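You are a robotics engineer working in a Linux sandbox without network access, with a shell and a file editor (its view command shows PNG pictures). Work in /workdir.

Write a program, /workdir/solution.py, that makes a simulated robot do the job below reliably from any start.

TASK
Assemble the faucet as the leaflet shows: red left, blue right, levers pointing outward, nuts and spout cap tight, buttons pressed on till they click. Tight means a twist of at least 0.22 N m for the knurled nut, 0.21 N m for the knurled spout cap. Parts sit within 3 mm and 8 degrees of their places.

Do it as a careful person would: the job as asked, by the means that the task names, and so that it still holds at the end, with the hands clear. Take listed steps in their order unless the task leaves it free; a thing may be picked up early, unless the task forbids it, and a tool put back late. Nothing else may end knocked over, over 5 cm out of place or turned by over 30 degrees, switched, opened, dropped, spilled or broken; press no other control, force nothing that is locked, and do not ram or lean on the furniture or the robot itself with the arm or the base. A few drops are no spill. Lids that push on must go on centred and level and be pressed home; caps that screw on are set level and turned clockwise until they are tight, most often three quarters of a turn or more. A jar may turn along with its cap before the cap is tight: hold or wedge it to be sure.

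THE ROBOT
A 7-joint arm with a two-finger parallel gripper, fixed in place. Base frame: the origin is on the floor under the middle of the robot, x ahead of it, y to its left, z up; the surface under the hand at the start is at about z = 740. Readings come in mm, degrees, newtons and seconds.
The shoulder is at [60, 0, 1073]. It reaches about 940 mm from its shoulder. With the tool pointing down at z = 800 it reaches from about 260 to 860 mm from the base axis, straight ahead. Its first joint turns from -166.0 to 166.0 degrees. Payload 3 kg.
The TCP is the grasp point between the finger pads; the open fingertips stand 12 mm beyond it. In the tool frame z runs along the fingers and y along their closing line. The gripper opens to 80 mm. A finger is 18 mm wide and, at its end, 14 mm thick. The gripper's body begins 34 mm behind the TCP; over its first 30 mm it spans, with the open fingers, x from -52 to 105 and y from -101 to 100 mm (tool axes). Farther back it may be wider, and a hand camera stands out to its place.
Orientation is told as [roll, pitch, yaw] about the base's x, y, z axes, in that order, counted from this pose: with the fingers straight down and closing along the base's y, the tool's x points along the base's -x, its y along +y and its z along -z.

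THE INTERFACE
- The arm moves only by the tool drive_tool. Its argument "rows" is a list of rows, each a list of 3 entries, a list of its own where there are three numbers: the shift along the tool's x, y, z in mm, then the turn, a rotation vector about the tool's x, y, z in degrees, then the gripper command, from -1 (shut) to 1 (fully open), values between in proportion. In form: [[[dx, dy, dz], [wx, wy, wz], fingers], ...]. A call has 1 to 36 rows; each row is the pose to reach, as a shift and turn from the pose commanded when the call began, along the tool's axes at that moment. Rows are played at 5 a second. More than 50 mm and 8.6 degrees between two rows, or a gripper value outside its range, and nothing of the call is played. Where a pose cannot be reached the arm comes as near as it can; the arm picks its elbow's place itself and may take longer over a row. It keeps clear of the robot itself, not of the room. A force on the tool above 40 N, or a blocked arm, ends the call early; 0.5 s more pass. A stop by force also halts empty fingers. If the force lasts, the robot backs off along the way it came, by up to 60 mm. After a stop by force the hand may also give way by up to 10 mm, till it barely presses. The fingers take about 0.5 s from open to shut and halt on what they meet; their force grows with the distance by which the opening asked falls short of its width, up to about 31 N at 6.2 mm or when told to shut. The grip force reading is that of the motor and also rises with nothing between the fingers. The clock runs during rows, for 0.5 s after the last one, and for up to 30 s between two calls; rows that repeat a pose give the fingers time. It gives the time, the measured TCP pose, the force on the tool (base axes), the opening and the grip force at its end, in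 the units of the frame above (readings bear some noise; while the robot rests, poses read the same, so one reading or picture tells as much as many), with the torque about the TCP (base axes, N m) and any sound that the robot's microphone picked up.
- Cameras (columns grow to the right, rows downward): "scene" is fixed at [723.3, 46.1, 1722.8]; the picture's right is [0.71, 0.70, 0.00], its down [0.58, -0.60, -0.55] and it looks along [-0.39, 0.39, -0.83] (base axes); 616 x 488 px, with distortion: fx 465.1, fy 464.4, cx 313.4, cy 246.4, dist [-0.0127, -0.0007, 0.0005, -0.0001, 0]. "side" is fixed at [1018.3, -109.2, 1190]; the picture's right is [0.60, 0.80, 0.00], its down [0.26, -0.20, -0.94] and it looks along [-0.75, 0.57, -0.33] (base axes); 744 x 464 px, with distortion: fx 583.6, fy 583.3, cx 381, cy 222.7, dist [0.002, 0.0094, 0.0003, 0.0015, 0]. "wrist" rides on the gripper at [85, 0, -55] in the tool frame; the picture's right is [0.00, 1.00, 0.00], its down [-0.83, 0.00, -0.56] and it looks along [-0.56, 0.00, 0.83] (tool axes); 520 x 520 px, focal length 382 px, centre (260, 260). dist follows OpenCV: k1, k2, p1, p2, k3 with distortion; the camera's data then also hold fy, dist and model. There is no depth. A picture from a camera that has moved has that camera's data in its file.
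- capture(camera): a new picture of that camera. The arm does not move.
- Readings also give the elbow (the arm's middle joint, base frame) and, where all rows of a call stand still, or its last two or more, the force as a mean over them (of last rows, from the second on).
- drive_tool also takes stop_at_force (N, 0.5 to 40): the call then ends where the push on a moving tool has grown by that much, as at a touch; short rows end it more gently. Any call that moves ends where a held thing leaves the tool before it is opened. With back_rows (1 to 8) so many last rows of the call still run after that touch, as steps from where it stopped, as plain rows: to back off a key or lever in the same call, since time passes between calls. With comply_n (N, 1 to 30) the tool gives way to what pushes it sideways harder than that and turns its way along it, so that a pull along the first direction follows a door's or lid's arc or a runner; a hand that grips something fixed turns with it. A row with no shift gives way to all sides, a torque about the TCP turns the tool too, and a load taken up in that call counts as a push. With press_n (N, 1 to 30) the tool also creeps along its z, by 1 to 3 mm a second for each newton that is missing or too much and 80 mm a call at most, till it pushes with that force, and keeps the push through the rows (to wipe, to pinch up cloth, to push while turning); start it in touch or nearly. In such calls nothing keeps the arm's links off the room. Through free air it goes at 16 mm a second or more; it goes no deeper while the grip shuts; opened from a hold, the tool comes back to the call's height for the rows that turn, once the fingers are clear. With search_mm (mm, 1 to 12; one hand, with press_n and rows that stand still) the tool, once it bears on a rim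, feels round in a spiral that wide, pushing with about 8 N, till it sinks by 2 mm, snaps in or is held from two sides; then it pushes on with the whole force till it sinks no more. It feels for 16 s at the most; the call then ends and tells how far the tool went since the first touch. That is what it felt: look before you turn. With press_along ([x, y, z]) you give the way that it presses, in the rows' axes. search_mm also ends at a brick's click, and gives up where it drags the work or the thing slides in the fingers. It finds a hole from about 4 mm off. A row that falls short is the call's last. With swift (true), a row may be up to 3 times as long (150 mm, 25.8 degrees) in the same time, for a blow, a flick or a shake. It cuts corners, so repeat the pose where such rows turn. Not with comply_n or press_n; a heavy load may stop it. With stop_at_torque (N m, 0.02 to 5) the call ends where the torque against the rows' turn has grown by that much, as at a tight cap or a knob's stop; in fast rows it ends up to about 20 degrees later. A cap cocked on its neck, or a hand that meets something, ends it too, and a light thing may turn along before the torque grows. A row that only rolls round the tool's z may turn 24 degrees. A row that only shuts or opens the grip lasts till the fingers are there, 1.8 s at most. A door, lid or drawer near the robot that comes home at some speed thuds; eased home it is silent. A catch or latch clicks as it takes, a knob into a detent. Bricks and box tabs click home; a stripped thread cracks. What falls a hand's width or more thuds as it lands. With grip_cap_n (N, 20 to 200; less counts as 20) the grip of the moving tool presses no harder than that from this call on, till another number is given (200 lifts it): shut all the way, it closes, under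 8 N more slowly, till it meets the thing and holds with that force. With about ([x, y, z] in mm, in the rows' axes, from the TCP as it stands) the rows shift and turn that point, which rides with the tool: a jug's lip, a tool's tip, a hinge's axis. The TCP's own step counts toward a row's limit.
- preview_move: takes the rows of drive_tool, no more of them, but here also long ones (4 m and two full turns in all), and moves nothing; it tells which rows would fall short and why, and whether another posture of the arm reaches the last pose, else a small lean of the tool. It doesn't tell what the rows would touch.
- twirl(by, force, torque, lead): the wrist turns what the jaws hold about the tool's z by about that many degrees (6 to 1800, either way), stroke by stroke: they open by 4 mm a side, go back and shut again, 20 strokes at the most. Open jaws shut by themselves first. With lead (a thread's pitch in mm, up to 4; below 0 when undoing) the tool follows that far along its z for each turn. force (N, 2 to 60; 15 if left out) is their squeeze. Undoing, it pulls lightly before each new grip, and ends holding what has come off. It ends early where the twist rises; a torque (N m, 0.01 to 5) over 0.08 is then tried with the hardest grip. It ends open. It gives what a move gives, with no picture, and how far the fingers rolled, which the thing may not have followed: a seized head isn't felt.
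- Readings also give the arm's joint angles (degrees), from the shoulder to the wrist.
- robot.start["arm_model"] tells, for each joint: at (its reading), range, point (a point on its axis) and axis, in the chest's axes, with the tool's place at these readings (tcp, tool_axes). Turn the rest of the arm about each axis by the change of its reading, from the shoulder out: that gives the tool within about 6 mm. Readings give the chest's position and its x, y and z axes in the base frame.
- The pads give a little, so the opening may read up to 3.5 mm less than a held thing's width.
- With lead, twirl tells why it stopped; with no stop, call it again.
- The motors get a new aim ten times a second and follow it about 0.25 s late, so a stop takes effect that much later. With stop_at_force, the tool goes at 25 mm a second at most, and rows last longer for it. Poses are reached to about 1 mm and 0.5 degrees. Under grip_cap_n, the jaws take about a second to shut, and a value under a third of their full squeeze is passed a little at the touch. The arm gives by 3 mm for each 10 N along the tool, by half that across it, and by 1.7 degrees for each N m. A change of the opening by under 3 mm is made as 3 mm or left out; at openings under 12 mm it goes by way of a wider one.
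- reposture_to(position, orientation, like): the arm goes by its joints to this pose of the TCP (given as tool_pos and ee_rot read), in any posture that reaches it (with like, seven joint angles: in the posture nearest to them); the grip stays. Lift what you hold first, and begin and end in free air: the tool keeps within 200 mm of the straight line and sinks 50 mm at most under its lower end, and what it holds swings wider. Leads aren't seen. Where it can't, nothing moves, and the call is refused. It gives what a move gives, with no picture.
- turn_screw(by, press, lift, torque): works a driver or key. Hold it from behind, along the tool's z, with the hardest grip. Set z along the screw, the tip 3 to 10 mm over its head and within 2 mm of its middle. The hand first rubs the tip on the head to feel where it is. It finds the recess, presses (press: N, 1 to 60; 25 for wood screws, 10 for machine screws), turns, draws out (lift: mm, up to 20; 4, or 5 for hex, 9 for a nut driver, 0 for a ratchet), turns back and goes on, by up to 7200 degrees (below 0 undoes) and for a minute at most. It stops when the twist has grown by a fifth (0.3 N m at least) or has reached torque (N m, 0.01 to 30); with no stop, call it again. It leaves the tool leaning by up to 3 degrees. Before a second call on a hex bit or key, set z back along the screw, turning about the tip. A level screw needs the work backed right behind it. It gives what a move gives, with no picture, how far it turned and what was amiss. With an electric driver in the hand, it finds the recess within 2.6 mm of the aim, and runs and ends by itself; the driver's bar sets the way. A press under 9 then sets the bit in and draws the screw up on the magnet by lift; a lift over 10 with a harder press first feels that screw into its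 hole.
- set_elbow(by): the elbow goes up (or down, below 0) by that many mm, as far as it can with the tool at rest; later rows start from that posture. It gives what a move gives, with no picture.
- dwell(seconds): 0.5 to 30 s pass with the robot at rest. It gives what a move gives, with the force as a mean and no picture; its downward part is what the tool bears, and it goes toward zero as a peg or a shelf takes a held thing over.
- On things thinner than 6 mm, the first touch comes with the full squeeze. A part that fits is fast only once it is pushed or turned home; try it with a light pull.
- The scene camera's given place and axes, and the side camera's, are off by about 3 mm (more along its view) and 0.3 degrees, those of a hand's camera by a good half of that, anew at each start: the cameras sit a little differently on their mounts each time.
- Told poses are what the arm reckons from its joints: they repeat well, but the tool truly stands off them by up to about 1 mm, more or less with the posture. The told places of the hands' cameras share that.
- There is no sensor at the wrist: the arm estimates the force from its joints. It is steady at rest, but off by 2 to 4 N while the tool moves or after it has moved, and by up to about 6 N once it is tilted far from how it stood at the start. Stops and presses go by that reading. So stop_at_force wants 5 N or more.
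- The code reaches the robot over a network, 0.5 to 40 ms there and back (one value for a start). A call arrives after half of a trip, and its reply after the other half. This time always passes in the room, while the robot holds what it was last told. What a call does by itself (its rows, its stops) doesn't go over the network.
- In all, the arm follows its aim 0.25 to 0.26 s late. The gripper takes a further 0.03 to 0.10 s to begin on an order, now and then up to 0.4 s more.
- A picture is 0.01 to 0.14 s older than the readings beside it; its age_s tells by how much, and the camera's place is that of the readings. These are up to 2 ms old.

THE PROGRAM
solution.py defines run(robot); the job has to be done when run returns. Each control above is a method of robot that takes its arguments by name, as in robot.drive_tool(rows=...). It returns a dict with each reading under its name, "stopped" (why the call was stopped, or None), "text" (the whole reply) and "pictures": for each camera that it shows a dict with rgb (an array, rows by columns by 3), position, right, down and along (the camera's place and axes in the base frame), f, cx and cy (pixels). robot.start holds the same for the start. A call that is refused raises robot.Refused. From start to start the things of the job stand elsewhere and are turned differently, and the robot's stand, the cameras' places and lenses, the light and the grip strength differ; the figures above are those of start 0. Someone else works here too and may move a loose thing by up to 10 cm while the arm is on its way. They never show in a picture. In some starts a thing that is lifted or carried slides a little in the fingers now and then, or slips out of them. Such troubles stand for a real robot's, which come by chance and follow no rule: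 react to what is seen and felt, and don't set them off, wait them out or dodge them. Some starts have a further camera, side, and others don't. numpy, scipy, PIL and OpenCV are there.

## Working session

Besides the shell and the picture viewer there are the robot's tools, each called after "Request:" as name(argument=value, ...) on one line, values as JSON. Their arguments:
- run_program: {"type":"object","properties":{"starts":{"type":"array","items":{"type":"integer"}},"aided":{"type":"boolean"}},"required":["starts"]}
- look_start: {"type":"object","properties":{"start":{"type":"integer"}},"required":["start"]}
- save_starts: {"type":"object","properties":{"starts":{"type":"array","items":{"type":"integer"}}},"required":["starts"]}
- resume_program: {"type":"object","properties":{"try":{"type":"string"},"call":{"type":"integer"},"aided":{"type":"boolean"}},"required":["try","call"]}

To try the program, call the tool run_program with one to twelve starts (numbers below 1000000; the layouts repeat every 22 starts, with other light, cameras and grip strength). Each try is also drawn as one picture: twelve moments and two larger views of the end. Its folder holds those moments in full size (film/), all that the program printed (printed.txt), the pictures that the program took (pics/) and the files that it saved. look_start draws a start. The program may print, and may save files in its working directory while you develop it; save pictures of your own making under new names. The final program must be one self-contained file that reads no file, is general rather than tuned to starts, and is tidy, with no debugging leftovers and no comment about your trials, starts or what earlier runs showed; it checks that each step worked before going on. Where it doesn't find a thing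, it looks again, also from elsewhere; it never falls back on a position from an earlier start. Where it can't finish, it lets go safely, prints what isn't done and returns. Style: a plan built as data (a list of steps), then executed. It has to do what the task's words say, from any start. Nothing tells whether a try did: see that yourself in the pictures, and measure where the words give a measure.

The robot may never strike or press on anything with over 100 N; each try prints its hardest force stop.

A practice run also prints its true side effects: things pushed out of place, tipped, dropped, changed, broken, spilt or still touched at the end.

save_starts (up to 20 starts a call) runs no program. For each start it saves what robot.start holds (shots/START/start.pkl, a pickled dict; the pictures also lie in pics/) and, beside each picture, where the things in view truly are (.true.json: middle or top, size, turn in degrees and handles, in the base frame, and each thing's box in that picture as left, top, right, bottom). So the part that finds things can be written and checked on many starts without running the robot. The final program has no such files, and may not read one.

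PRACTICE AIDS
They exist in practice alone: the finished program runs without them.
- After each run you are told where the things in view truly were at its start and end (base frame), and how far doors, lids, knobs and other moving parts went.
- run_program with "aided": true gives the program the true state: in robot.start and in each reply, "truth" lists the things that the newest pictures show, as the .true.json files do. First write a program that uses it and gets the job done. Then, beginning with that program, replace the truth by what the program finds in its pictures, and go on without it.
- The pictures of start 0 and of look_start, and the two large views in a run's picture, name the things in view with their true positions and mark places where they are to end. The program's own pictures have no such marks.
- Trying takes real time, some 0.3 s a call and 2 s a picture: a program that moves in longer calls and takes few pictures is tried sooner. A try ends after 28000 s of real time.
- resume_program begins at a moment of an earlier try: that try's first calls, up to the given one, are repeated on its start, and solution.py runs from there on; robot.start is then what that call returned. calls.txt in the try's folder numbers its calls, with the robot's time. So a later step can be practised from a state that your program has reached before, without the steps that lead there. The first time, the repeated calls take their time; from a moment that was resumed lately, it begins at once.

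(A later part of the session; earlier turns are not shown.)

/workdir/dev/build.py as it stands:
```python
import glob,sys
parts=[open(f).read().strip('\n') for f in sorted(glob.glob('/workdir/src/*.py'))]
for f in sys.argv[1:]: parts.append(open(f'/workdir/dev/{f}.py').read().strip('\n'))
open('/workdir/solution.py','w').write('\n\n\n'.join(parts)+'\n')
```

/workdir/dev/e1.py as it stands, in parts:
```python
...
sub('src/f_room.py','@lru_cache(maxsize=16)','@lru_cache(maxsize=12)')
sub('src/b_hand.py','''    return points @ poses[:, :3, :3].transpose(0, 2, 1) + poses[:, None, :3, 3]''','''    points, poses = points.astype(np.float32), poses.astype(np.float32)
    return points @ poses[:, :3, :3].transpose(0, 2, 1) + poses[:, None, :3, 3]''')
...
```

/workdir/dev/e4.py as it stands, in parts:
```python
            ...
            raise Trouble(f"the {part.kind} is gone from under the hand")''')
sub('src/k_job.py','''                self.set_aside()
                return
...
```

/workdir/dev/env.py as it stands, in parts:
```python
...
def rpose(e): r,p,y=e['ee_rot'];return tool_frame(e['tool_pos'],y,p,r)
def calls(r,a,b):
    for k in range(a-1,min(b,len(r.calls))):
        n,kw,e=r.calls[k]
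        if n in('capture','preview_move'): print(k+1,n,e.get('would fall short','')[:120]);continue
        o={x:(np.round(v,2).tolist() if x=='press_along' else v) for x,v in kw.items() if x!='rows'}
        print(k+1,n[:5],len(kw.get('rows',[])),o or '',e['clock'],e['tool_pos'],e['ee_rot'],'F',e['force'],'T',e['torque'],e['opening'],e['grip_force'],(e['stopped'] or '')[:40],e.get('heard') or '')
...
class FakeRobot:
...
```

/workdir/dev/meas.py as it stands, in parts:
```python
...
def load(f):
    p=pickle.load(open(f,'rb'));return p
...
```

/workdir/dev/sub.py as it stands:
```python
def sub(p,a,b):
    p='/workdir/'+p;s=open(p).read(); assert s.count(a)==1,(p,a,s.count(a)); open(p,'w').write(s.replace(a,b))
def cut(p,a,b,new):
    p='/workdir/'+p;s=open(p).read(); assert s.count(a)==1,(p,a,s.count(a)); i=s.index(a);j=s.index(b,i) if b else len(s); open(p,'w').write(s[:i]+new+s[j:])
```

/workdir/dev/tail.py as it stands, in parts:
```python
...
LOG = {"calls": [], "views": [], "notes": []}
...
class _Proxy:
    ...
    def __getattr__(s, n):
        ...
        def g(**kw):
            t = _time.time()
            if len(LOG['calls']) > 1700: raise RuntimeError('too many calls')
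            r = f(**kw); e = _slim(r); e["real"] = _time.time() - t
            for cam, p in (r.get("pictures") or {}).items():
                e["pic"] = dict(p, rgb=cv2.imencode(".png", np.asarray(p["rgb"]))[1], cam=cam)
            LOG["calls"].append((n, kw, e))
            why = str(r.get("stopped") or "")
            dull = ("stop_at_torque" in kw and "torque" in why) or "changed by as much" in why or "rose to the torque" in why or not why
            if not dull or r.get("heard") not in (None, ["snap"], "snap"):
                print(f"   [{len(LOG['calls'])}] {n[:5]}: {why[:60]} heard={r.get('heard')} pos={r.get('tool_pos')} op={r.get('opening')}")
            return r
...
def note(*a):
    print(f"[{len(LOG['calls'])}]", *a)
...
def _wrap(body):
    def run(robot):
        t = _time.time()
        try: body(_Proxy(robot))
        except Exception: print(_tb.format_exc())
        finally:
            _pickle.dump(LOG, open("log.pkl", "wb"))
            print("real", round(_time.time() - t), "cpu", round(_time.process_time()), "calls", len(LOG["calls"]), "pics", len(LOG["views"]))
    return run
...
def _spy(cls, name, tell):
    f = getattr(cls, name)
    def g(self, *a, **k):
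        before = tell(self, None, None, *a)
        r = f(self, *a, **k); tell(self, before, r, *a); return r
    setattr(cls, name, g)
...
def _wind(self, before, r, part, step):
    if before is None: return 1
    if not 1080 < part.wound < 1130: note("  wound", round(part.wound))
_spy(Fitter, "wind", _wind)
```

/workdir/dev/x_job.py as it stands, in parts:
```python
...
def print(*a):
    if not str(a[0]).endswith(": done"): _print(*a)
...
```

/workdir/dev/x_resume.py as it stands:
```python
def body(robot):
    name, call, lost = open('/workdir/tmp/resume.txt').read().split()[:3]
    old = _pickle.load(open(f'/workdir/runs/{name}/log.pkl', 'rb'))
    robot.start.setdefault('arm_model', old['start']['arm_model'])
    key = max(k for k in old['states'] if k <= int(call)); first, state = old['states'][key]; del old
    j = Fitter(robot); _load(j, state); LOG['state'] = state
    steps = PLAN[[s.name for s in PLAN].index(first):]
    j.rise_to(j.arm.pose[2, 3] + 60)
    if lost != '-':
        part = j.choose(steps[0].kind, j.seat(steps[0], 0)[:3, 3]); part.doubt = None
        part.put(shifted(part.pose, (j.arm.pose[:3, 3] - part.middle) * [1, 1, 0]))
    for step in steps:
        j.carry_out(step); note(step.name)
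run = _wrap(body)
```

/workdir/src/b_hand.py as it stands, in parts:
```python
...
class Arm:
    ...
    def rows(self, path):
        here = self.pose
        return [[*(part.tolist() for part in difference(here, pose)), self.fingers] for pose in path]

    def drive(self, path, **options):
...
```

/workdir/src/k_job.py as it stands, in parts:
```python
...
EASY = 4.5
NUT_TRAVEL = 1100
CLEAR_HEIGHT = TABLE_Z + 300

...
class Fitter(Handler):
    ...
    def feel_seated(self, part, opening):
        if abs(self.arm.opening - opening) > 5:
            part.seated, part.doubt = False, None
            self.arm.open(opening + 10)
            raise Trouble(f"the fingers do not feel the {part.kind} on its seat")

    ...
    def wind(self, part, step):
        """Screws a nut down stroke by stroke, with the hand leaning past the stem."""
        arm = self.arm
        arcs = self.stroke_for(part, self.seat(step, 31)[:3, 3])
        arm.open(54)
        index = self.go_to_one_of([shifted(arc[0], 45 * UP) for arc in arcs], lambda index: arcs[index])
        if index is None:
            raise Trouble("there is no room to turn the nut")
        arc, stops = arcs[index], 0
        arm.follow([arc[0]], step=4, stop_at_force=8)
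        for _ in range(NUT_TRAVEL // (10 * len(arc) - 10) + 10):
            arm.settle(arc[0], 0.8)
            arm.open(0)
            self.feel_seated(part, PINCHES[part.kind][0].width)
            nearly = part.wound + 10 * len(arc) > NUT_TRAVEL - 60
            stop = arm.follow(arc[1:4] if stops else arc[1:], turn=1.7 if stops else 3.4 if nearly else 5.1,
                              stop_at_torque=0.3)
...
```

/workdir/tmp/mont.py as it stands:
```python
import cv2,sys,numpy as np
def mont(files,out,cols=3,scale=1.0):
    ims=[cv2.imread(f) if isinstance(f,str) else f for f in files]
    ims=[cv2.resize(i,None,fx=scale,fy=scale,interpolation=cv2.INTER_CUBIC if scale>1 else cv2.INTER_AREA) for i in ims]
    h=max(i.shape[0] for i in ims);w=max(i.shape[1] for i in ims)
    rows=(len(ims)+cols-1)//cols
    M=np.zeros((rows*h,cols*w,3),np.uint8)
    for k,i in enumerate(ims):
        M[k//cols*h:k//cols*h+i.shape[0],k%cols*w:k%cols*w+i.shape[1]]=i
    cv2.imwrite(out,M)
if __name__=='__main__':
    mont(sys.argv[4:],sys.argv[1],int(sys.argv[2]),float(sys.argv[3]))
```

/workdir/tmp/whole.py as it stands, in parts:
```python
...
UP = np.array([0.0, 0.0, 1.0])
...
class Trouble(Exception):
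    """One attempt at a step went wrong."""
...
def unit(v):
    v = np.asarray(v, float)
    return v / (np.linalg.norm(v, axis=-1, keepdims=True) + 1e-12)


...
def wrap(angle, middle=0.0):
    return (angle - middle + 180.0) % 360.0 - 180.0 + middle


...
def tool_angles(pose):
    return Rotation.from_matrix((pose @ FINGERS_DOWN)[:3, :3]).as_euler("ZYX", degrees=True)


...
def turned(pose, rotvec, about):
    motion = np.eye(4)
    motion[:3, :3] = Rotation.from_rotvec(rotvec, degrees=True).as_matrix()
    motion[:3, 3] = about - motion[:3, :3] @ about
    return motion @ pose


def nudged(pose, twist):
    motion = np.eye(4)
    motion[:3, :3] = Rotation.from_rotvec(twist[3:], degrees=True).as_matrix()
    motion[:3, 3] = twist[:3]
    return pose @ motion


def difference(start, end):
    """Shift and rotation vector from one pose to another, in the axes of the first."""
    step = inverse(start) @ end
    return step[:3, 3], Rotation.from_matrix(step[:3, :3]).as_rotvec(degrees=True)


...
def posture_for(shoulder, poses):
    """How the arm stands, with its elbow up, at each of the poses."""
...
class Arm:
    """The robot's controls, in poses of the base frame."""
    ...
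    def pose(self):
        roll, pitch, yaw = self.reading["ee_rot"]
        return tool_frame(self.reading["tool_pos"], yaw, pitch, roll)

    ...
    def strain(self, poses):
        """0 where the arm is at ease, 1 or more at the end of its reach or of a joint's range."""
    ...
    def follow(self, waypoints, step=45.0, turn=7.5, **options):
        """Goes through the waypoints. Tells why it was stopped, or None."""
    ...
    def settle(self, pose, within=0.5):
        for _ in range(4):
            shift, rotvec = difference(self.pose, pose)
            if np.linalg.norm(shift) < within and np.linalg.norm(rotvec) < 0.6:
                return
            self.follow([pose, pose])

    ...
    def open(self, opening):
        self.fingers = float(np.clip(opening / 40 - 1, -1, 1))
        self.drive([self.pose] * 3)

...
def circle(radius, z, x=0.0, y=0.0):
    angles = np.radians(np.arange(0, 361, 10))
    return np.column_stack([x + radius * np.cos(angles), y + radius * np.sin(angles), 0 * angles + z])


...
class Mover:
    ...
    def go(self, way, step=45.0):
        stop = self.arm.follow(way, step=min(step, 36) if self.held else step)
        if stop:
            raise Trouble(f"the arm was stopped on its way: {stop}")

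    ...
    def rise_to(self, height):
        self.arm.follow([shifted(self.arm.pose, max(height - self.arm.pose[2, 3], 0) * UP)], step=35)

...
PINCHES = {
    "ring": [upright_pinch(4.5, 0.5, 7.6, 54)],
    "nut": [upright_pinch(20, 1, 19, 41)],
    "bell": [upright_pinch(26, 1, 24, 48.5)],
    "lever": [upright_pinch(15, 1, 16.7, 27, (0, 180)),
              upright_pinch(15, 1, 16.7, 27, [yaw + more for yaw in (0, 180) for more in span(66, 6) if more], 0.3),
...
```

```bash
cd /workdir/dev; cat > e5.py <<'EOF'
from sub import *
cut('src/k_job.py','''        arc, stops = arcs[index], 0''',None,'''        arc, felt, most = arcs[index], 0.0, max(part.wound, NUT_TRAVEL) + 450
        arm.follow([arc[0]], step=4, stop_at_force=8)
        arm.settle(arc[0], 0.8)
        for _ in range(60):
            twist = self.stroke(part, arc)
            felt = felt + twist if twist > 0.15 else 0.0
            if felt > TIGHT or part.wound > most:
                break
        self.rise_to(arm.pose[2, 3] + 45)
        if felt <= TIGHT:
            raise Trouble("the nut did not come tight")

    def stroke(self, part, arc):
        """Turns the nut on along the arc and lets go. Tells the twist that leaves the hand as it opens.

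        The torque reading drifts as the arm moves, so a stop alone does not mean that the nut is tight."""
        arm = self.arm
        done = int(np.argmin([np.linalg.norm(difference(arm.pose, pose)[1]) for pose in arc]))
        if done >= len(arc) - 2:
            arm.follow(arc[:done][::-1])
            arm.settle(arc[0], 0.8)
            done = 0
        arm.open(0)
        self.feel_seated(part, PINCHES[part.kind][0].width)
        first, nearly = arm.pose, part.wound + 10 * (len(arc) - done) > NUT_TRAVEL - 60
        pushed = arm.follow(arc[done + 1:], turn=3.4 if nearly else 5.1, stop_at_torque=0.3) or nearly
        if pushed:
            arm.follow([turned(arm.pose, -5 * UP, arc[0][:3, 3])], turn=2.5)
        last, torque = arm.pose, arm.reading["torque"][2]
        arm.open(54)
        part.wound += wrap(tool_angles(first)[0] - tool_angles(last)[0])
        spring = wrap(tool_angles(last)[0] - tool_angles(arm.pose)[0]) / DEGREES_PER_NM
        return (torque - arm.reading["torque"][2] + spring) / 2 if pushed else 0.0
''')
sub('src/k_job.py','NUT_TRAVEL = 1100\n','NUT_TRAVEL, TIGHT, DEGREES_PER_NM = 1100, 0.5, 1.7\n')
sub('dev/tail.py','''    if not 1080 < part.wound < 1130: note("  wound", round(part.wound))''','''    note("  wound", round(part.wound), TW); TW.clear()''')
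sub('dev/tail.py','''_spy(Fitter, "wind", _wind)''','''_spy(Fitter, "wind", _wind)
TW = []
def _stroke(self, before, r, part, arc):
    if before is None: return 1
    if abs(r) > 0.1: TW.append(round(float(r), 2))
_spy(Fitter, "stroke", _stroke)''')
EOF
python3 e5.py; cat > q.py <<'EOF'
from env import *
class R: calls=pickle.load(open('/workdir/tmp/slim_023_start30.pkl','rb'))[0]
calls(R,582,640)
EOF
OMP_NUM_THREADS=1 python3 q.py | cut -c1-250
```

```text
582 preview_move 
583 drive 11  904.0 [543.5, 552.0, 830.6] [0.5, 22.2, -44.6] F [-0.9, 0.7, -0.1] T [0.03, 0.09, 0.01] 79.7 0.1  
584 dwell 0 {'seconds': 0.5} 905.0 [543.4, 551.4, 830.1] [0.5, 22.2, -44.7] F [-0.8, 0.5, -0.3] T [-0.01, 0.09, 0.04] 79.7 0.1  
585 capture 
586 preview_move 
587 drive 15  912.7 [506.0, 583.6, 797.4] [-0.1, 10.3, 11.1] F [-0.4, 0.4, 0.3] T [0.06, -0.11, 0.19] 79.7 0.0  
588 drive 3  914.0 [505.6, 583.6, 797.1] [-0.1, 10.3, 11.1] F [-0.3, 0.5, 0.1] T [0.03, -0.14, 0.13] 49.6 0.1  
589 dwell 0 {'seconds': 0.5} 915.0 [505.6, 583.6, 797.0] [-0.1, 10.3, 11.1] F [-0.3, 0.6, 0.2] T [0.04, -0.14, 0.13] 49.6 0.1  
590 capture 
591 drive 2  916.2 [504.9, 583.5, 773.9] [-0.3, 9.7, 11.1] F [0.6, 0.0, -0.7] T [0.03, 0.06, -0.01] 38.7 0.0  
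592 drive 7 {'stop_at_force': 8} 918.1 [506.0, 582.9, 755.1] [0.0, 10.1, 10.6] F [-0.5, 1.1, -0.1] T [0.03, 0.14, 0.17] 38.7 0.0  
593 drive 2  919.0 [505.0, 583.5, 754.0] [0.0, 10.1, 11.1] F [-0.4, 1.1, 0.3] T [0.08, 0.18, 0.09] 38.7 0.1  
594 drive 3  920.3 [505.0, 583.5, 753.9] [0.0, 10.1, 11.1] F [-0.5, 1.1, 0.2] T [0.09, 0.17, 0.1] 25.9 39.1  
595 drive 4  921.6 [505.1, 583.0, 778.9] [0.0, 10.2, 11.1] F [-1.5, 1.1, -0.6] T [-0.04, 0.04, 0.33] 25.9 39.0  
596 drive 1  922.3 [504.7, 583.2, 804.0] [0.0, 10.2, 11.1] F [-0.9, 1.2, -0.6] T [0.05, 0.08, 0.11] 25.9 39.0  
597 preview_move row 33, 34, 35, 36 (row 33: joint 7 at its end (1 is at the shoulder); short by 1.0 mm and 60.0 degrees; another posture
598 preview_move row 33, 34, 35, 36 (row 33: joint 7 at its end (1 is at the shoulder); short by 0.0 mm and 60.0 degrees; another posture
599 drive 10  925.1 [502.3, 581.0, 1119.0] [0.2, 10.0, 11.2] F [0.4, 1.1, -1.5] T [0.02, 0.12, 0.24] 25.9 38.7  
600 preview_move row 33, 34, 35, 36 (row 33: joint 7 at its end (1 is at the shoulder); short by 2.0 mm and 60.0 degrees; another posture
601 preview_move row 33, 34, 35, 36 (row 33: joint 7 at its end (1 is at the shoulder); short by 1.0 mm and 60.0 degrees; another posture
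602 drive 1  925.8 [502.7, 580.9, 1118.8] [0.2, 10.0, 11.1] F [0.6, 1.1, -1.5] T [0.02, 0.14, 0.24] 25.9 39.1  
603 preview_move 
604 drive 22  946.1 [132.4, 549.1, 771.9] [0.2, 10.0, 104.8] F [-0.1, 1.2, -1.7] T [0.11, -0.02, 0.11] 25.9 38.6  
605 dwell 0 {'seconds': 0.5} 947.1 [132.6, 548.9, 772.1] [0.2, 10.1, 104.8] F [0.2, 1.2, -1.6] T [0.13, -0.01, 0.11] 25.9 39.0  
606 capture 
607 drive 2  948.2 [132.5, 548.6, 761.8] [-0.3, 9.9, 105.1] F [0.4, 0.9, -2.2] T [0.06, 0.25, 0.18] 25.9 38.6  
608 drive 3 {'stop_at_force': 7} 949.3 [132.8, 548.4, 754.2] [0.0, 10.3, 105.2] F [-0.2, -0.5, 3.1] T [0.24, 0.17, 0.13] 25.9 39.1  
609 drive 3  950.9 [132.8, 548.3, 754.2] [0.0, 10.3, 105.2] F [-0.2, 1.0, -0.4] T [0.2, 0.11, 0.12] 34.9 0.0  
610 drive 3  952.0 [132.9, 548.6, 793.1] [0.0, 10.3, 105.1] F [-0.1, 0.7, -1.7] T [0.1, 0.0, -0.12] 34.9 0.0  
611 preview_move 
612 drive 11  954.7 [148.2, 577.2, 833.0] [0.0, 10.1, 74.7] F [-0.2, 0.9, -0.2] T [0.16, 0.13, 0.11] 34.9 0.1  
613 drive 3  956.2 [147.7, 576.0, 833.0] [0.0, 10.1, 74.7] F [0.1, 1.2, -0.6] T [0.11, 0.14, -0.01] 80.0 0.0  
614 dwell 0 {'seconds': 0.5} 957.2 [147.7, 575.9, 832.9] [0.0, 10.1, 74.7] F [0.2, 1.1, -0.6] T [0.11, 0.14, -0.01] 80.0 0.1  
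615 capture 
616 preview_move 
617 drive 10  961.6 [131.2, 555.2, 796.8] [-0.2, 10.2, 45.4] F [-0.9, 1.8, -1.0] T [-0.07, -0.09, 0.11] 80.0 0.0  
618 drive 3  963.0 [131.2, 555.1, 796.5] [-0.2, 10.3, 45.4] F [-0.6, 1.6, -1.0] T [-0.08, -0.06, 0.11] 49.9 0.1  
619 dwell 0 {'seconds': 0.5} 964.0 [131.2, 555.1, 796.6] [-0.2, 10.2, 45.4] F [-0.7, 1.6, -1.0] T [-0.08, -0.08, 0.12] 49.9 0.1  
620 capture 
621 drive 2  965.1 [130.5, 554.8, 774.8] [-0.2, 10.3, 44.9] F [-0.9, 0.7, -0.4] T [0.23, 0.16, 0.31] 39.0 0.0  
622 drive 8 {'stop_at_force': 8} 967.2 [130.9, 555.5, 754.7] [-0.1, 10.0, 45.2] F [-0.1, 1.4, -0.3] T [0.01, 0.18, 0.22] 39.0 0.2  
623 drive 3  968.5 [131.0, 555.4, 754.6] [-0.1, 10.0, 45.2] F [-0.2, 1.2, -0.2] T [0.0, 0.18, 0.22] 25.9 39.4  
624 drive 4  969.8 [131.5, 555.1, 780.2] [-0.1, 10.0, 45.1] F [0.9, 1.5, -1.5] T [0.06, 0.24, 0.13] 25.9 38.9  
625 drive 1  970.5 [130.9, 554.9, 804.6] [-0.1, 10.0, 45.2] F [0.1, 1.2, -0.9] T [-0.08, -0.06, 0.13] 25.9 39.6  
626 preview_move 
627 drive 20  975.0 [376.7, 521.7, 925.3] [0.1, 9.9, 135.1] F [-0.7, 1.2, -1.9] T [-0.07, 0.24, 0.05] 25.9 38.6  
628 dwell 0 {'seconds': 0.5} 976.0 [376.6, 521.8, 925.6] [0.1, 9.9, 135.0] F [-0.8, 1.3, -2.1] T [-0.09, 0.24, 0.06] 25.9 39.2  
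629 capture 
630 drive 2  977.1 [376.3, 521.0, 915.2] [0.1, 9.9, 135.0] F [0.1, 1.1, -0.9] T [0.07, 0.14, -0.09] 25.9 39.2  
631 drive 12 {'stop_at_force': 7} 980.3 [376.7, 521.6, 882.7] [-0.3, 9.7, 135.0] F [1.0, 1.5, 0.7] T [-0.08, 0.15, 0.09] 25.9 39.6 stopped in row 12: the force on the tool 
632 drive 3  981.6 [376.7, 521.6, 882.7] [-0.3, 9.7, 135.0] F [0.5, 1.7, 0.7] T [-0.07, 0.14, 0.09] 34.9 0.1  
633 drive 3  982.7 [377.3, 521.7, 922.2] [-0.3, 9.7, 135.0] F [-1.1, 1.1, -1.7] T [-0.04, -0.06, -0.01] 34.9 0.0  
634 preview_move 
635 drive 10  985.3 [374.6, 525.3, 944.0] [0.0, 0.3, 104.8] F [-0.7, 0.9, -0.1] T [0.07, 0.14, 0.08] 34.9 0.1  
636 drive 3  986.6 [374.6, 525.3, 944.0] [0.0, 0.3, 104.8] F [-0.7, 1.0, -0.2] T [0.07, 0.14, 0.08] 80.0 0.0  
637 dwell 0 {'seconds': 0.5} 987.6 [374.6, 525.3, 944.0] [0.0, 0.3, 104.8] F [-0.7, 1.0, -0.2] T [0.07, 0.14, 0.09] 80.0 0.0  
638 capture 
639 preview_move 
640 drive 20  993.1 [40.3, 748.7, 828.9] [0.2, 22.3, -165.1] F [-0.7, 1.3, -0.7] T [0.32, -0.16, 0.02] 80.0 0.1  
```

```bash
cd /workdir/dev; cat > q.py <<'EOF'
from env import *
C=pickle.load(open('/workdir/tmp/slim_023_start30.pkl','rb'))[0]
S=pickle.load(open('/workdir/tmp/survey30.pkl','rb'))['start'];arm=Arm(FakeRobot(S))
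print([np.round(r).tolist() for r in S['arm_model']['range']])
for k in (260,273,274,277,596,599,604,612,625,627):
    e=C[k-1][2];p=posture_for(arm.shoulder,rpose(e)[None]);print(k,e['tool_pos'],e['ee_rot'],e['joint angles'],p.twist,arm.strain(rpose(e)[None]))
for a,b in ((260,261),(596,597),(599,600)):
    here=rpose(C[a-1][2]);P=np.array([nudged(here,np.append(r[0],r[1])) for r in C[b-1][1]['rows']])
    print(np.array([tool_angles(p)[0] for p in P]).round());print(posture_for(arm.shoulder,P).twist.round());print(C[b-1][2]['would fall short'])
EOF
OMP_NUM_THREADS=1 python3 q.py | cut -c1-450
```

```text
[[-164.0, 164.0], [-99.0, 99.0], [-164.0, 164.0], [6.0, 174.0], [-164.0, 164.0], [-33.0, 179.0], [-209.0, 119.0]]
260 [376.9, 520.4, 898.3] [0.2, 9.8, -14.9] [13.7, 34.0, 46.4, 111.0, -19.5, 49.1, 83.9] [62.81] [0.]
273 [376.6, 521.1, 1121.0] [0.2, 9.8, -14.9] [6.2, 18.2, 56.9, 96.7, -5.8, 75.2, 78.4] [68.18] [0.]
274 [299.3, 392.7, 1122.7] [0.1, 0.0, 58.7] [21.3, -20.9, 33.5, 129.2, 12.3, 68.9, -10.2] [-0.14] [0.]
277 [378.3, 521.2, 887.8] [-0.6, 45.1, 179.4] [35.9, 27.1, 32.0, 119.6, -84.5, 52.7, -51.2] [-53.44] [0.17]
596 [504.7, 583.2, 804.0] [0.0, 10.2, 11.1] [33.5, 61.8, 27.9, 66.4, -20.1, 64.9, 48.4] [36.37] [0.13]
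599 [502.3, 581.0, 1119.0] [0.2, 10.0, 11.2] [41.4, 54.4, 30.0, 29.7, -16.9, 105.9, 46.3] [40.8] [2.22]
604 [132.4, 549.1, 771.9] [0.2, 10.0, 104.8] [42.9, 44.3, 40.6, 114.7, -44.3, 48.5, 7.5] [-16.93] [0.]
612 [148.2, 577.2, 833.0] [0.0, 10.1, 74.7] [43.1, 39.1, 40.7, 110.0, -29.8, 53.4, 25.4] [5.27] [0.]
625 [130.9, 554.9, 804.6] [-0.1, 10.0, 45.2] [44.8, 37.2, 36.7, 117.4, -23.9, 42.8, 51.1] [29.09] [0.]
627 [376.7, 521.7, 925.3] [0.1, 9.9, 135.1] [16.2, 32.4, 50.0, 108.6, -39.9, 59.7, -49.1] [-66.18] [0.]
[-15. -15.  -3.   3.  15.  21.  26.  38.  44.  56.  62.  68.  80.  86.  97. 103. 109. 121. 127. 139. 145. 150. 162. 168. 180. 180. 180. 170. 160. 140. 130. 120. 100.  90.  70.  60.]
[ 63.  63.  51.  45.  35.  30.  25.  16.  11.   2.  -2.  -7. -15. -20. -27. -31. -35. -41. -44. -49. -51. -53. -56. -57. -57. -57. -54. -48. -47. -42. -39. -36. -27. -21.  -8.  -1.]
row 24, 25, 26, 27, 28, 29 (row 24: joint 7 at its end (1 is at the shoulder); short by 0.0 mm and 73.0 degrees; another posture of the arm reaches the last pose)
[  11.   11.   17.   23.   29.   35.   41.   47.   53.   59.   64.   70.   76.   82.   88.   94.  100.  106.  112.  118.  124.  130.  136.  142.  148.  153.  159.  165.  171.  177. -177. -171. -165.
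 -165. -165. -165.]
[  37.   37.   32.   26.   21.   16.   11.    6.    1.   -4.   -9.  -14.  -19.  -24.  -29.  -34.  -39.  -44.  -49.  -54.  -59.  -64.  -70.  -75.  -80.  -85.  -91.  -96. -102. -108. -114. -120. -126.
 -126. -126. -125.]
row 33, 34, 35, 36 (row 33: joint 7 at its end (1 is at the shoulder); short by 1.0 mm and 60.0 degrees; another posture of the arm reaches the last pose)
[  11.   11.   17.   23.   29.   35.   41.   47.   53.   59.   65.   70.   76.   82.   88.   94.  100.  106.  112.  118.  124.  130.  136.  142.  148.  153.  159.  165.  171.  177. -177. -171. -165.
 -165. -165. -165.]
[  41.   41.   35.   29.   23.   18.   12.    7.    1.   -4.  -10.  -15.  -20.  -26.  -31.  -36.  -41.  -46.  -51.  -56.  -61.  -67.  -72.  -77.  -82.  -87.  -93.  -98. -103. -109. -115. -121. -127.
 -127. -126. -125.]
row 33, 34, 35, 36 (row 33: joint 7 at its end (1 is at the shoulder); short by 2.0 mm and 60.0 degrees; another posture of the arm reaches the last pose)
```

```bash
cd /workdir/dev; cat > e6.py <<'EOF'
from sub import *
sub('src/b_hand.py','''        here = self.pose
        return [[*(part.tolist() for part in difference(here, pose)), self.fingers] for pose in path]
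''','''        """The path as rows; their turns run on past half a circle."""
        here, rows, turn = self.pose, [], np.zeros(3)
        for pose in path:
            shift, rotvec = difference(here, pose)
            turn = min(rotvec, rotvec - 360 * unit(rotvec), key=lambda way: np.linalg.norm(way - turn))
            rows.append([shift.tolist(), turn.tolist(), self.fingers])
        return rows
''')
sub('dev/tail.py','''            r = f(**kw); e =''','''            try: r = f(**kw)
            except s.Refused as x: print(f"   [{len(LOG['calls'])}] {n} REFUSED {str(x)[:200]}"); raise
            e =''')
sub('dev/tail.py','> 1700','> 1400')
sub('dev/tail.py','''"pics", len(LOG["views"]))''','''"pics", len(LOG["views"]), "MB", __import__("resource").getrusage(0).ru_maxrss // 1024)''')
sub('dev/x_resume.py','''    name, call, lost = open('/workdir/tmp/resume.txt').read().split()[:3]
''','''    name, call, lost, *count = open('/workdir/tmp/resume.txt').read().split()
''')
sub('dev/x_resume.py','for step in steps:','for step in steps[:int(count[0]) if count else None]:')
EOF
python3 e6.py; cd ..; echo "023_start35 611 lost 2" > tmp/resume.txt; python3 dev/build.py tail x_resume; sed -n 606,613p runs/023_start35/calls.txt
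```

```text
606 966.0 s capture
607 967.0 s drive_tool
608 967.9 s drive_tool
609 968.8 s drive_tool
610 969.9 s drive_tool
611 971.2 s drive_tool
612 972.3 s drive_tool
613 972.4 s preview_move
```

Request:
resume_program(try="023_start35", call=611, aided=true)

```text
start 35: the program ran to its end; ended at 1300 s after 166 calls; force stops 0; side effects: none; picture: runs/024_start35/film.png
truly, at the start (base frame, mm): base ring middle [24.0, 736.0, 744.0], turned 1.0 degrees; base ring middle [59.0, 489.0, 744.0], turned 139.0 degrees; base ring middle [-356.0, 519.0, 744.0], turned 102.0 degrees; red cartridge middle [271.0, 748.0, 780.0], turned -135.0 degrees; bell cover middle [-114.0, 465.0, 763.0], turned -118.0 degrees; lever handle middle [60.0, 379.0, 749.0], turned -63.0 degrees; blue cartridge middle [482.0, 350.0, 780.0], turned -28.0 degrees; bell cover middle [-173.0, 718.0, 763.0], turned -3.0 degrees; lever handle middle [-132.0, 637.0, 749.0], turned -148.0 degrees; spout middle [584.0, 547.0, 765.0], turned -136.0 degrees; lift rod middle [344.0, 563.0, 790.0], turned -12.0 degrees; knurled nut middle [-196.0, 425.0, 750.0], turned 45.0 degrees; red button middle [275.0, 403.0, 746.0], turned 101.0 degrees; knurled nut middle [-345.0, 599.0, 750.0], turned -121.0 degrees; blue button middle [434.0, 431.0, 746.0], turned -71.0 degrees; knurled spout cap middle [347.0, 448.0, 750.0], turned 134.0 degrees
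truly, at the end (base frame, mm): base ring middle [100.0, 585.0, 816.0], turned 121.0 degrees; base ring middle [-3.0, 585.0, 816.0], turned -81.0 degrees; base ring middle [202.0, 585.0, 816.0], turned 73.0 degrees; red cartridge middle [-2.0, 584.0, 854.0], turned 0.0 degrees; bell cover middle [-2.0, 585.0, 844.0], turned -158.0 degrees; lever handle middle [60.0, 379.0, 749.0], turned -63.0 degrees; blue cartridge middle [202.0, 585.0, 854.0], turned 0.0 degrees; bell cover middle [202.0, 586.0, 844.0], turned 91.0 degrees; lever handle middle [-25.0, 584.0, 877.0], turned 180.0 degrees; spout middle [584.0, 547.0, 765.0], turned -136.0 degrees; lift rod middle [344.0, 563.0, 790.0], turned -12.0 degrees; knurled nut middle [-2.0, 585.0, 838.0], turned -38.0 degrees; red button middle [275.0, 403.0, 746.0], turned 101.0 degrees; knurled nut middle [202.0, 585.0, 838.0], turned 149.0 degrees; blue button middle [434.0, 431.0, 746.0], turned -71.0 degrees; knurled spout cap middle [347.0, 448.0, 750.0], turned 134.0 degrees
[23]   saw bell 0.38 [-1.1  0.5 -0.5]
[23]   hunted bell [-1. -1. 47.] tilt 177.0
[74]   saw bell 0.3 [-0.9  1.6 -0. ]
[74]   saw bell 0.21 [0. 0. 0.]
[74]   saw bell 0.21 [0. 0. 0.]
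[74]   hunted bell [-1. -0.  2.] tilt 93.0
   [104] drive: stopped in row 8: it sank and bears again, or is held from t heard=None pos=[203.6, 586.2, 847.2] op=47.7
[111] right bell cover
[115]   saw lever 0.0 [0. 0. 0.]
[135]   saw lever 0.6 [ 1.5 -3.   1.5]
[135]   saw lever 0.12 [0. 0. 0.]
[135]   hunted lever [-18.   9.  -1.] tilt 0.0
   [159] drive: stopped in row 8: it sank and bears again, or is held from t heard=None pos=[-3.0, 584.7, 883.5] op=26.0
[166] left lever
real 404 cpu 163 calls 166 pics 29 MB 237
```

```bash
cd /workdir; python3 dev/build.py tail x_job
```

```text
(no output)
```

Request:
run_program(starts=[66,68,70,71,74,76,78], aided=true)

```text
start 66: the program ran to its end; ended at 1310 s after 784 calls; force stops 0; side effects: none; picture: runs/025_start66/film.png
truly, at the start (base frame, mm): base ring middle [44.0, 546.0, 744.0], turned -155.0 degrees; base ring middle [-256.0, 505.0, 744.0], turned -137.0 degrees; base ring middle [-53.0, 342.0, 744.0], turned 155.0 degrees; red cartridge middle [282.0, 609.0, 780.0], turned 83.0 degrees; bell cover middle [205.0, 631.0, 763.0], turned 21.0 degrees; lever handle middle [-48.0, 782.0, 749.0], turned 156.0 degrees; blue cartridge middle [419.0, 392.0, 780.0], turned 164.0 degrees; bell cover middle [-61.0, 577.0, 763.0], turned -72.0 degrees; lever handle middle [-209.0, 621.0, 749.0], turned -16.0 degrees; spout middle [678.0, 468.0, 765.0], turned 168.0 degrees; lift rod middle [514.0, 519.0, 790.0], turned 19.0 degrees; knurled nut middle [82.0, 418.0, 750.0], turned -52.0 degrees; red button middle [342.0, 320.0, 746.0], turned -151.0 degrees; knurled nut middle [-23.0, 431.0, 750.0], turned -47.0 degrees; blue button middle [523.0, 401.0, 746.0], turned 30.0 degrees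; knurled spout cap middle [579.0, 408.0, 750.0], turned 14.0 degrees
truly, at the end (base frame, mm): base ring middle [148.0, 536.0, 816.0], turned 160.0 degrees; base ring middle [352.0, 535.0, 816.0], turned 143.0 degrees; base ring middle [251.0, 535.0, 816.0], turned 145.0 degrees; red cartridge middle [148.0, 535.0, 854.0], turned -1.0 degrees; bell cover middle [148.0, 535.0, 844.0], turned 72.0 degrees; lever handle middle [126.0, 535.0, 877.0], turned 180.0 degrees; blue cartridge middle [352.0, 535.0, 854.0], turned 180.0 degrees; bell cover middle [351.0, 534.0, 844.0], turned -20.0 degrees; lever handle middle [374.0, 534.0, 877.0], turned 0.0 degrees; spout middle [250.0, 498.0, 853.0], turned -1.0 degrees; lift rod middle [250.0, 570.0, 835.0], turned 78.0 degrees; knurled nut middle [148.0, 535.0, 838.0], turned 165.0 degrees; red button middle [148.0, 535.0, 893.0], turned 150.0 degrees; knurled nut middle [352.0, 535.0, 838.0], turned -166.0 degrees; blue button middle [352.0, 535.0, 893.0], turned -8.0 degrees; knurled spout cap middle [250.0, 535.0, 877.0], turned -121.0 degrees
[95]   saw ring 0.0 [0. 0. 0.]
left base ring: the ring is gone from under the hand
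[117]   hunted ring [10. 89. -0.] tilt 0.0
[361]   wound 1107 [0.45, 0.76]
[466]   wound 1097 [0.1, 0.6]
   [586] drive: stopped in row 8: it sank and bears again, or is held from t heard=None pos=[351.1, 534.4, 883.5] op=25.8
[717]   in hand cap [ 0.1 -0.  -1.3] [-0.  -0.1 -0. ]
[783] ALL DONE
real 1146 cpu 90 calls 784 pics 97 MB 272

start 68: the program ran to its end; ended at 1219 s after 752 calls; force stops 0; side effects: none; picture: runs/025_start68/film.png
truly, at the start (base frame, mm): base ring middle [471.0, 231.0, 744.0], turned 165.0 degrees; base ring middle [253.0, 687.0, 744.0], turned -154.0 degrees; base ring middle [150.0, 650.0, 744.0], turned -100.0 degrees; red cartridge middle [616.0, 436.0, 780.0], turned 48.0 degrees; bell cover middle [330.0, 376.0, 763.0], turned -153.0 degrees; lever handle middle [64.0, 577.0, 749.0], turned -135.0 degrees; blue cartridge middle [637.0, 72.0, 780.0], turned -138.0 degrees; bell cover middle [239.0, 391.0, 763.0], turned -138.0 degrees; lever handle middle [25.0, 720.0, 749.0], turned -141.0 degrees; spout middle [773.0, 90.0, 765.0], turned -129.0 degrees; lift rod middle [718.0, 254.0, 790.0], turned -54.0 degrees; knurled nut middle [307.0, 573.0, 750.0], turned 108.0 degrees; red button middle [489.0, 161.0, 746.0], turned -50.0 degrees; knurled nut middle [165.0, 479.0, 750.0], turned -80.0 degrees; blue button middle [601.0, 136.0, 746.0], turned -64.0 degrees; knurled spout cap middle [582.0, 34.0, 750.0], turned -41.0 degrees
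truly, at the end (base frame, mm): base ring middle [484.0, 413.0, 816.0], turned 90.0 degrees; base ring middle [413.0, 486.0, 816.0], turned 51.0 degrees; base ring middle [557.0, 342.0, 816.0], turned -105.0 degrees; red cartridge middle [413.0, 485.0, 854.0], turned 134.0 degrees; bell cover middle [412.0, 486.0, 844.0], turned 122.0 degrees; lever handle middle [396.0, 502.0, 877.0], turned 135.0 degrees; blue cartridge middle [557.0, 341.0, 854.0], turned -45.0 degrees; bell cover middle [557.0, 341.0, 844.0], turned 168.0 degrees; lever handle middle [573.0, 325.0, 877.0], turned -45.0 degrees; spout middle [459.0, 388.0, 853.0], turned -45.0 degrees; lift rod middle [509.0, 438.0, 835.0], turned -49.0 degrees; red button middle [413.0, 485.0, 893.0], turned -135.0 degrees; knurled nut middle [556.0, 342.0, 838.0], turned 125.0 degrees; blue button middle [557.0, 341.0, 893.0], turned -130.0 degrees; knurled spout cap middle [484.0, 414.0, 877.0], turned -89.0 degrees; leaflet middle [601.0, 665.0, 873.0], turned -39.0 degrees
[325]   wound 1102 [0.64]
[428]   wound 1105 [0.72]
[751] ALL DONE
real 1140 cpu 64 calls 752 pics 91 MB 281

start 70: the program ran to its end; ended at 2328 s after 1401 calls; force stops 0; side effects: none; picture: runs/025_start70/film.png
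truly, at the start (base frame, mm): base ring middle [372.0, 377.0, 744.0], turned 79.0 degrees; base ring middle [164.0, 495.0, 744.0], turned -176.0 degrees; base ring middle [104.0, 629.0, 744.0], turned -11.0 degrees; red cartridge middle [571.0, 83.0, 780.0], turned 39.0 degrees; bell cover middle [392.0, 718.0, 763.0], turned 127.0 degrees; lever handle middle [524.0, 512.0, 749.0], turned -127.0 degrees; blue cartridge middle [595.0, 264.0, 780.0], turned -78.0 degrees; bell cover middle [262.0, 364.0, 763.0], turned -152.0 degrees; lever handle middle [487.0, 590.0, 749.0], turned -55.0 degrees; spout middle [827.0, 184.0, 765.0], turned 9.0 degrees; lift rod middle [643.0, 184.0, 790.0], turned -41.0 degrees; knurled nut middle [275.0, 471.0, 750.0], turned -113.0 degrees; red button middle [466.0, 287.0, 746.0], turned 47.0 degrees; knurled nut middle [295.0, 585.0, 750.0], turned 180.0 degrees; blue button middle [479.0, 122.0, 746.0], turned -154.0 degrees; knurled spout cap middle [550.0, 149.0, 750.0], turned 20.0 degrees
truly, at the end (base frame, mm): base ring middle [412.0, 486.0, 816.0], turned -145.0 degrees; base ring middle [484.0, 414.0, 816.0], turned 48.0 degrees; base ring middle [557.0, 342.0, 816.0], turned -57.0 degrees; red cartridge middle [412.0, 486.0, 854.0], turned 134.0 degrees; bell cover middle [556.0, 342.0, 844.0], turned -118.0 degrees; lever handle middle [397.0, 502.0, 877.0], turned 134.0 degrees; blue cartridge middle [557.0, 342.0, 854.0], turned 134.0 degrees; bell cover middle [412.0, 485.0, 844.0], turned 152.0 degrees; lever handle middle [573.0, 326.0, 877.0], turned -45.0 degrees; spout middle [458.0, 388.0, 853.0], turned -45.0 degrees; lift rod middle [525.0, 444.0, 839.0], turned -103.0 degrees; knurled nut middle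 [412.0, 486.0, 838.0], turned 157.0 degrees; red button middle [412.0, 486.0, 893.0], turned -157.0 degrees; knurled nut middle [556.0, 342.0, 838.0], turned 23.0 degrees; blue button middle [557.0, 342.0, 893.0], turned 131.0 degrees; knurled spout cap middle [484.0, 414.0, 877.0], turned -47.0 degrees
.0 [0. 0. 0.]
[918]   hunted rod [ -98. -114.  -40.] tilt 90.0
lift rod: there is no way to take the rod
lift rod: there is no way to take the rod
[944]   saw rod 0.55 [ 1.6  0.  -3.6]
lift rod: there is no way to take the rod
[993]   saw rod 0.59 [-2.4  0.8  2.5]
[993]   hunted rod [-1.  2. -6.] tilt 85.0
[1041]   saw rod 0.38 [-11.5   0.5  -0.5]
[1041]   saw rod 0.14 [0. 0. 0.]
[1041]   hunted rod [ 3.  1. -7.] tilt 84.0
[1049]   saw rod 0.61 [-0.2 -0.8 -3.1]
[1064]   in hand rod [-1.3 -0.   0.6] [0.  5.9 0. ]
lift rod: the rod is not on its seat
[1119]   saw rod 0.38 [ 5.7 -5.1 -0.6]
[1119]   saw rod 0.18 [0. 0. 0.]
[1176]   saw rod 0.0 [0. 0. 0.]
[1176]   saw rod 0.0 [0. 0. 0.]
[1176]   saw rod 0.0 [0. 0. 0.]
[1226]   saw rod 0.0 [0. 0. 0.]
[1226]   saw rod 0.0 [0. 0. 0.]
[1234]   saw rod 0.01 [0. 0. 0.]
lift rod: the rod was not found
[1269]   saw rod 0.06 [0. 0. 0.]
[1277]   saw rod 0.03 [0. 0. 0.]
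[1334]   saw rod 0.0 [0. 0. 0.]
[1334]   saw rod 0.0 [0. 0. 0.]
[1334]   saw rod 0.0 [0. 0. 0.]
[1342]   saw rod 0.0 [0. 0. 0.]
[1342]   saw rod 0.0 [0. 0. 0.]
[1391]   saw rod 0.0 [0. 0. 0.]
[1399]   saw rod 0.41 [-2.2  6.5 -0.1]
[1399]   hunted rod [-105.  118.  -30.] tilt 87.0
Traceback (most recent call last):
  File "solution.py", line 1953, in run
    try: body(_Proxy(robot))
         ~~~~^^^^^^^^^^^^^^^
  File "solution.py", line 1909, in run
    fitter.carry_out(steps[0])
    ~~~~~~~~~~~~~~~~^^^^^^^^^^
  File "solution.py", line 1964, in g
    r = f(self, *a, **k); tell(self, before, r, *a); return r
  File "solution.py", line 1693, in carry_out
    self.take(part, step)
    ~~~~~~~~~^^^^^^^^^^^^
  File "solution.py", line 1744, in take
    views = self.inspect(part)
  File "solution.py", line 1517, in inspect
    views = self.close_views(part)
  File "solution.py", line 1325, in close_views
    views = self.look(part.middle, 170, liked=18, but=part)
  File "solution.py", line 1186, in look
    return [self.arm.photograph()]
            ~~~~~~~~~~~~~~~~~~~^^
  File "solution.py", line 1943, in _photograph
    v = _photo(self); v.index = len(LOG["calls"]) - 1
  File "solution.py", line 296, in photograph
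    self.reading = self.robot.dwell(seconds=0.5)
                   ~~~~~~~~~~~~~~~~^^^^^^^^^^^^^
  File "solution.py", line 1928, in g
    if len(LOG['calls']) > 1400: raise RuntimeError('too many calls')
                                 ^^^^^^^^^^^^^^^^^^^^^^^^^^^^^^^^^^^^
RuntimeError: too many calls

real 2319 cpu 522 calls 1401 pics 226 MB 417

start 71: the program ran to its end; ended at 1262 s after 751 calls; force stops 0; side effects: none; picture: runs/025_start71/film.png
truly, at the start (base frame, mm): base ring middle [188.0, 479.0, 744.0], turned -112.0 degrees; base ring middle [251.0, 331.0, 744.0], turned 90.0 degrees; base ring middle [-79.0, 586.0, 744.0], turned -142.0 degrees; red cartridge middle [428.0, 527.0, 780.0], turned 165.0 degrees; bell cover middle [350.0, 828.0, 763.0], turned 8.0 degrees; lever handle middle [128.0, 567.0, 749.0], turned 42.0 degrees; blue cartridge middle [343.0, 293.0, 780.0], turned -47.0 degrees; bell cover middle [16.0, 624.0, 763.0], turned 21.0 degrees; lever handle middle [149.0, 730.0, 749.0], turned -125.0 degrees; spout middle [622.0, 156.0, 777.0], turned -53.0 degrees; lift rod middle [554.0, 228.0, 790.0], turned -53.0 degrees; knurled nut middle [280.0, 614.0, 750.0], turned -15.0 degrees; red button middle [357.0, 228.0, 746.0], turned -30.0 degrees; knurled nut middle [190.0, 628.0, 750.0], turned -127.0 degrees; blue button middle [433.0, 132.0, 746.0], turned 6.0 degrees; knurled spout cap middle [523.0, 58.0, 750.0], turned -174.0 degrees
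truly, at the end (base frame, mm): base ring middle [341.0, 486.0, 816.0], turned 113.0 degrees; base ring middle [414.0, 414.0, 816.0], turned -56.0 degrees; base ring middle [486.0, 342.0, 816.0], turned 163.0 degrees; red cartridge middle [342.0, 486.0, 854.0], turned 134.0 degrees; bell cover middle [342.0, 486.0, 844.0], turned 161.0 degrees; lever handle middle [326.0, 502.0, 877.0], turned 135.0 degrees; blue cartridge middle [486.0, 342.0, 854.0], turned -45.0 degrees; bell cover middle [486.0, 342.0, 844.0], turned 16.0 degrees; lever handle middle [502.0, 326.0, 877.0], turned -46.0 degrees; spout middle [387.0, 388.0, 853.0], turned -46.0 degrees; lift rod middle [438.0, 438.0, 835.0], turned -12.0 degrees; knurled nut middle [342.0, 486.0, 838.0], turned -88.0 degrees; red button middle [342.0, 486.0, 893.0], turned -135.0 degrees; knurled nut middle [486.0, 342.0, 838.0], turned 148.0 degrees; blue button middle [486.0, 342.0, 893.0], turned -89.0 degrees; knurled spout cap middle [414.0, 414.0, 877.0], turned 126.0 degrees
[331]   wound 1115 [0.52]
[438]   wound 1116 [0.45, 0.53]
[750] ALL DONE
real 1125 cpu 71 calls 751 pics 89 MB 281

start 74: the program ran to its end; ended at 1244 s after 764 calls; force stops 0; side effects: none; picture: runs/025_start74/film.png
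truly, at the start (base frame, mm): base ring middle [180.0, 435.0, 744.0], turned 43.0 degrees; base ring middle [273.0, 463.0, 744.0], turned -107.0 degrees; base ring middle [178.0, 779.0, 744.0], turned 164.0 degrees; red cartridge middle [771.0, 341.0, 780.0], turned -142.0 degrees; bell cover middle [91.0, 603.0, 763.0], turned 147.0 degrees; lever handle middle [526.0, 568.0, 749.0], turned -49.0 degrees; blue cartridge middle [330.0, 249.0, 780.0], turned 98.0 degrees; bell cover middle [50.0, 521.0, 763.0], turned 160.0 degrees; lever handle middle [64.0, 755.0, 749.0], turned 133.0 degrees; spout middle [729.0, 25.0, 765.0], turned 73.0 degrees; lift rod middle [629.0, 245.0, 790.0], turned -45.0 degrees; knurled nut middle [244.0, 553.0, 750.0], turned -150.0 degrees; red button middle [368.0, 325.0, 746.0], turned 54.0 degrees; knurled nut middle [390.0, 678.0, 750.0], turned -117.0 degrees; blue button middle [491.0, 153.0, 746.0], turned 55.0 degrees; knurled spout cap middle [632.0, 106.0, 750.0], turned 61.0 degrees
truly, at the end (base frame, mm): base ring middle [449.0, 450.0, 816.0], turned -102.0 degrees; base ring middle [377.0, 522.0, 816.0], turned -121.0 degrees; base ring middle [522.0, 377.0, 816.0], turned -91.0 degrees; red cartridge middle [377.0, 521.0, 854.0], turned -45.0 degrees; bell cover middle [377.0, 521.0, 844.0], turned 102.0 degrees; lever handle middle [361.0, 537.0, 877.0], turned 135.0 degrees; blue cartridge middle [521.0, 376.0, 854.0], turned 134.0 degrees; bell cover middle [521.0, 376.0, 844.0], turned 65.0 degrees; lever handle middle [537.0, 360.0, 877.0], turned -46.0 degrees; spout middle [423.0, 423.0, 853.0], turned -45.0 degrees; lift rod middle [474.0, 474.0, 835.0], turned 0.0 degrees; knurled nut middle [377.0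, 521.0, 838.0], turned 46.0 degrees; red button middle [377.0, 521.0, 893.0], turned 9.0 degrees; knurled nut middle [521.0, 377.0, 838.0], turned -104.0 degrees; blue button middle [521.0, 376.0, 893.0], turned -19.0 degrees; knurled spout cap middle [449.0, 449.0, 877.0], turned 21.0 degrees
[357]   wound 1105 [0.46, 0.87]
[456]   wound 1103 [0.48, 0.44]
   [572] drive: stopped in row 8: it sank and bears again, or is held from t heard=None pos=[521.2, 376.2, 884.0] op=26.0
[763] ALL DONE
real 1103 cpu 63 calls 764 pics 88 MB 284

start 76: the program ran to its end; ended at 1284 s after 808 calls; force stops 0; side effects: none; picture: runs/025_start76/film.png
truly, at the start (base frame, mm): base ring middle [379.0, -221.0, 744.0], turned 146.0 degrees; base ring middle [515.0, -380.0, 744.0], turned 39.0 degrees; base ring middle [623.0, 147.0, 744.0], turned -62.0 degrees; red cartridge middle [337.0, -535.0, 780.0], turned 93.0 degrees; bell cover middle [314.0, -294.0, 763.0], turned 160.0 degrees; lever handle middle [231.0, -231.0, 749.0], turned 132.0 degrees; blue cartridge middle [197.0, -352.0, 780.0], turned 93.0 degrees; bell cover middle [524.0, -211.0, 763.0], turned 114.0 degrees; lever handle middle [616.0, -171.0, 749.0], turned 112.0 degrees; spout middle [78.0, -741.0, 765.0], turned 178.0 degrees; lift rod middle [174.0, -558.0, 790.0], turned -135.0 degrees; knurled nut middle [407.0, -97.0, 750.0], turned 88.0 degrees; red button middle [140.0, -439.0, 746.0], turned 115.0 degrees; knurled nut middle [532.0, 29.0, 750.0], turned -93.0 degrees; blue button middle [69.0, -365.0, 746.0], turned 68.0 degrees; knurled spout cap middle [46.0, -605.0, 750.0], turned 54.0 degrees
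truly, at the end (base frame, mm): base ring middle [378.0, -379.0, 816.0], turned -30.0 degrees; base ring middle [450.0, -306.0, 816.0], turned -26.0 degrees; base ring middle [306.0, -451.0, 816.0], turned -118.0 degrees; red cartridge middle [451.0, -307.0, 854.0], turned -136.0 degrees; bell cover middle [306.0, -451.0, 844.0], turned -54.0 degrees; lever handle middle [290.0, -467.0, 877.0], turned -134.0 degrees; blue cartridge middle [306.0, -451.0, 854.0], turned -135.0 degrees; bell cover middle [450.0, -307.0, 844.0], turned -31.0 degrees; lever handle middle [466.0, -290.0, 877.0], turned 45.0 degrees; spout middle [352.0, -352.0, 853.0], turned -135.0 degrees; lift rod middle [403.0, -403.0, 835.0], turned -151.0 degrees; knurled nut middle [450.0, -306.0, 838.0], turned -51.0 degrees; red button middle [451.0, -307.0, 893.0], turned 119.0 degrees; knurled nut middle [306.0, -450.0, 838.0], turned 159.0 degrees; blue button middle [306.0, -451.0, 893.0], turned 3.0 degrees; knurled spout cap middle [378.0, -378.0, 877.0], turned 1.0 degrees
[349]   wound 1107 [0.33, 0.3]
[461]   wound 1095 [-0.13, 0.39, 0.65]
[807] ALL DONE
real 1195 cpu 65 calls 808 pics 90 MB 285

start 78: the program ran to its end; ended at 1311 s after 785 calls; force stops 0; side effects: none; picture: runs/025_start78/film.png
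truly, at the start (base frame, mm): base ring middle [289.0, 405.0, 744.0], turned 161.0 degrees; base ring middle [68.0, 567.0, 744.0], turned -71.0 degrees; base ring middle [399.0, 781.0, 744.0], turned -119.0 degrees; red cartridge middle [642.0, 473.0, 780.0], turned 3.0 degrees; bell cover middle [255.0, 779.0, 763.0], turned 146.0 degrees; lever handle middle [380.0, 354.0, 749.0], turned 26.0 degrees; blue cartridge middle [550.0, 163.0, 750.0], turned 126.0 degrees; bell cover middle [196.0, 472.0, 763.0], turned -75.0 degrees; lever handle middle [325.0, 501.0, 749.0], turned 147.0 degrees; spout middle [720.0, 158.0, 777.0], turned -44.0 degrees; lift rod middle [642.0, 219.0, 790.0], turned -44.0 degrees; knurled nut middle [233.0, 569.0, 750.0], turned 102.0 degrees; red button middle [474.0, 209.0, 746.0], turned -133.0 degrees; knurled nut middle [188.0, 726.0, 750.0], turned -54.0 degrees; blue button middle [505.0, 237.0, 746.0], turned -155.0 degrees; knurled spout cap middle [556.0, 84.0, 750.0], turned -91.0 degrees
truly, at the end (base frame, mm): base ring middle [412.0, 557.0, 816.0], turned 25.0 degrees; base ring middle [557.0, 412.0, 816.0], turned -176.0 degrees; base ring middle [485.0, 484.0, 816.0], turned -13.0 degrees; red cartridge middle [413.0, 557.0, 854.0], turned 135.0 degrees; bell cover middle [557.0, 412.0, 844.0], turned -99.0 degrees; lever handle middle [572.0, 396.0, 877.0], turned -45.0 degrees; blue cartridge middle [556.0, 412.0, 854.0], turned 137.0 degrees; bell cover middle [412.0, 557.0, 844.0], turned -120.0 degrees; lever handle middle [397.0, 573.0, 877.0], turned 135.0 degrees; spout middle [459.0, 458.0, 853.0], turned -45.0 degrees; lift rod middle [509.0, 509.0, 835.0], turned -36.0 degrees; knurled nut middle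 [412.0, 556.0, 838.0], turned 80.0 degrees; red button middle [413.0, 557.0, 893.0], turned -148.0 degrees; knurled nut middle [556.0, 412.0, 838.0], turned 137.0 degrees; blue button middle [556.0, 412.0, 893.0], turned 120.0 degrees; knurled spout cap middle [484.0, 484.0, 877.0], turned -139.0 degrees
[352]   wound 1109 [0.15, 0.49]
[464]   wound 1102 [0.21, 0.82]
[784] ALL DONE
real 1207 cpu 82 calls 785 pics 91 MB 287
```

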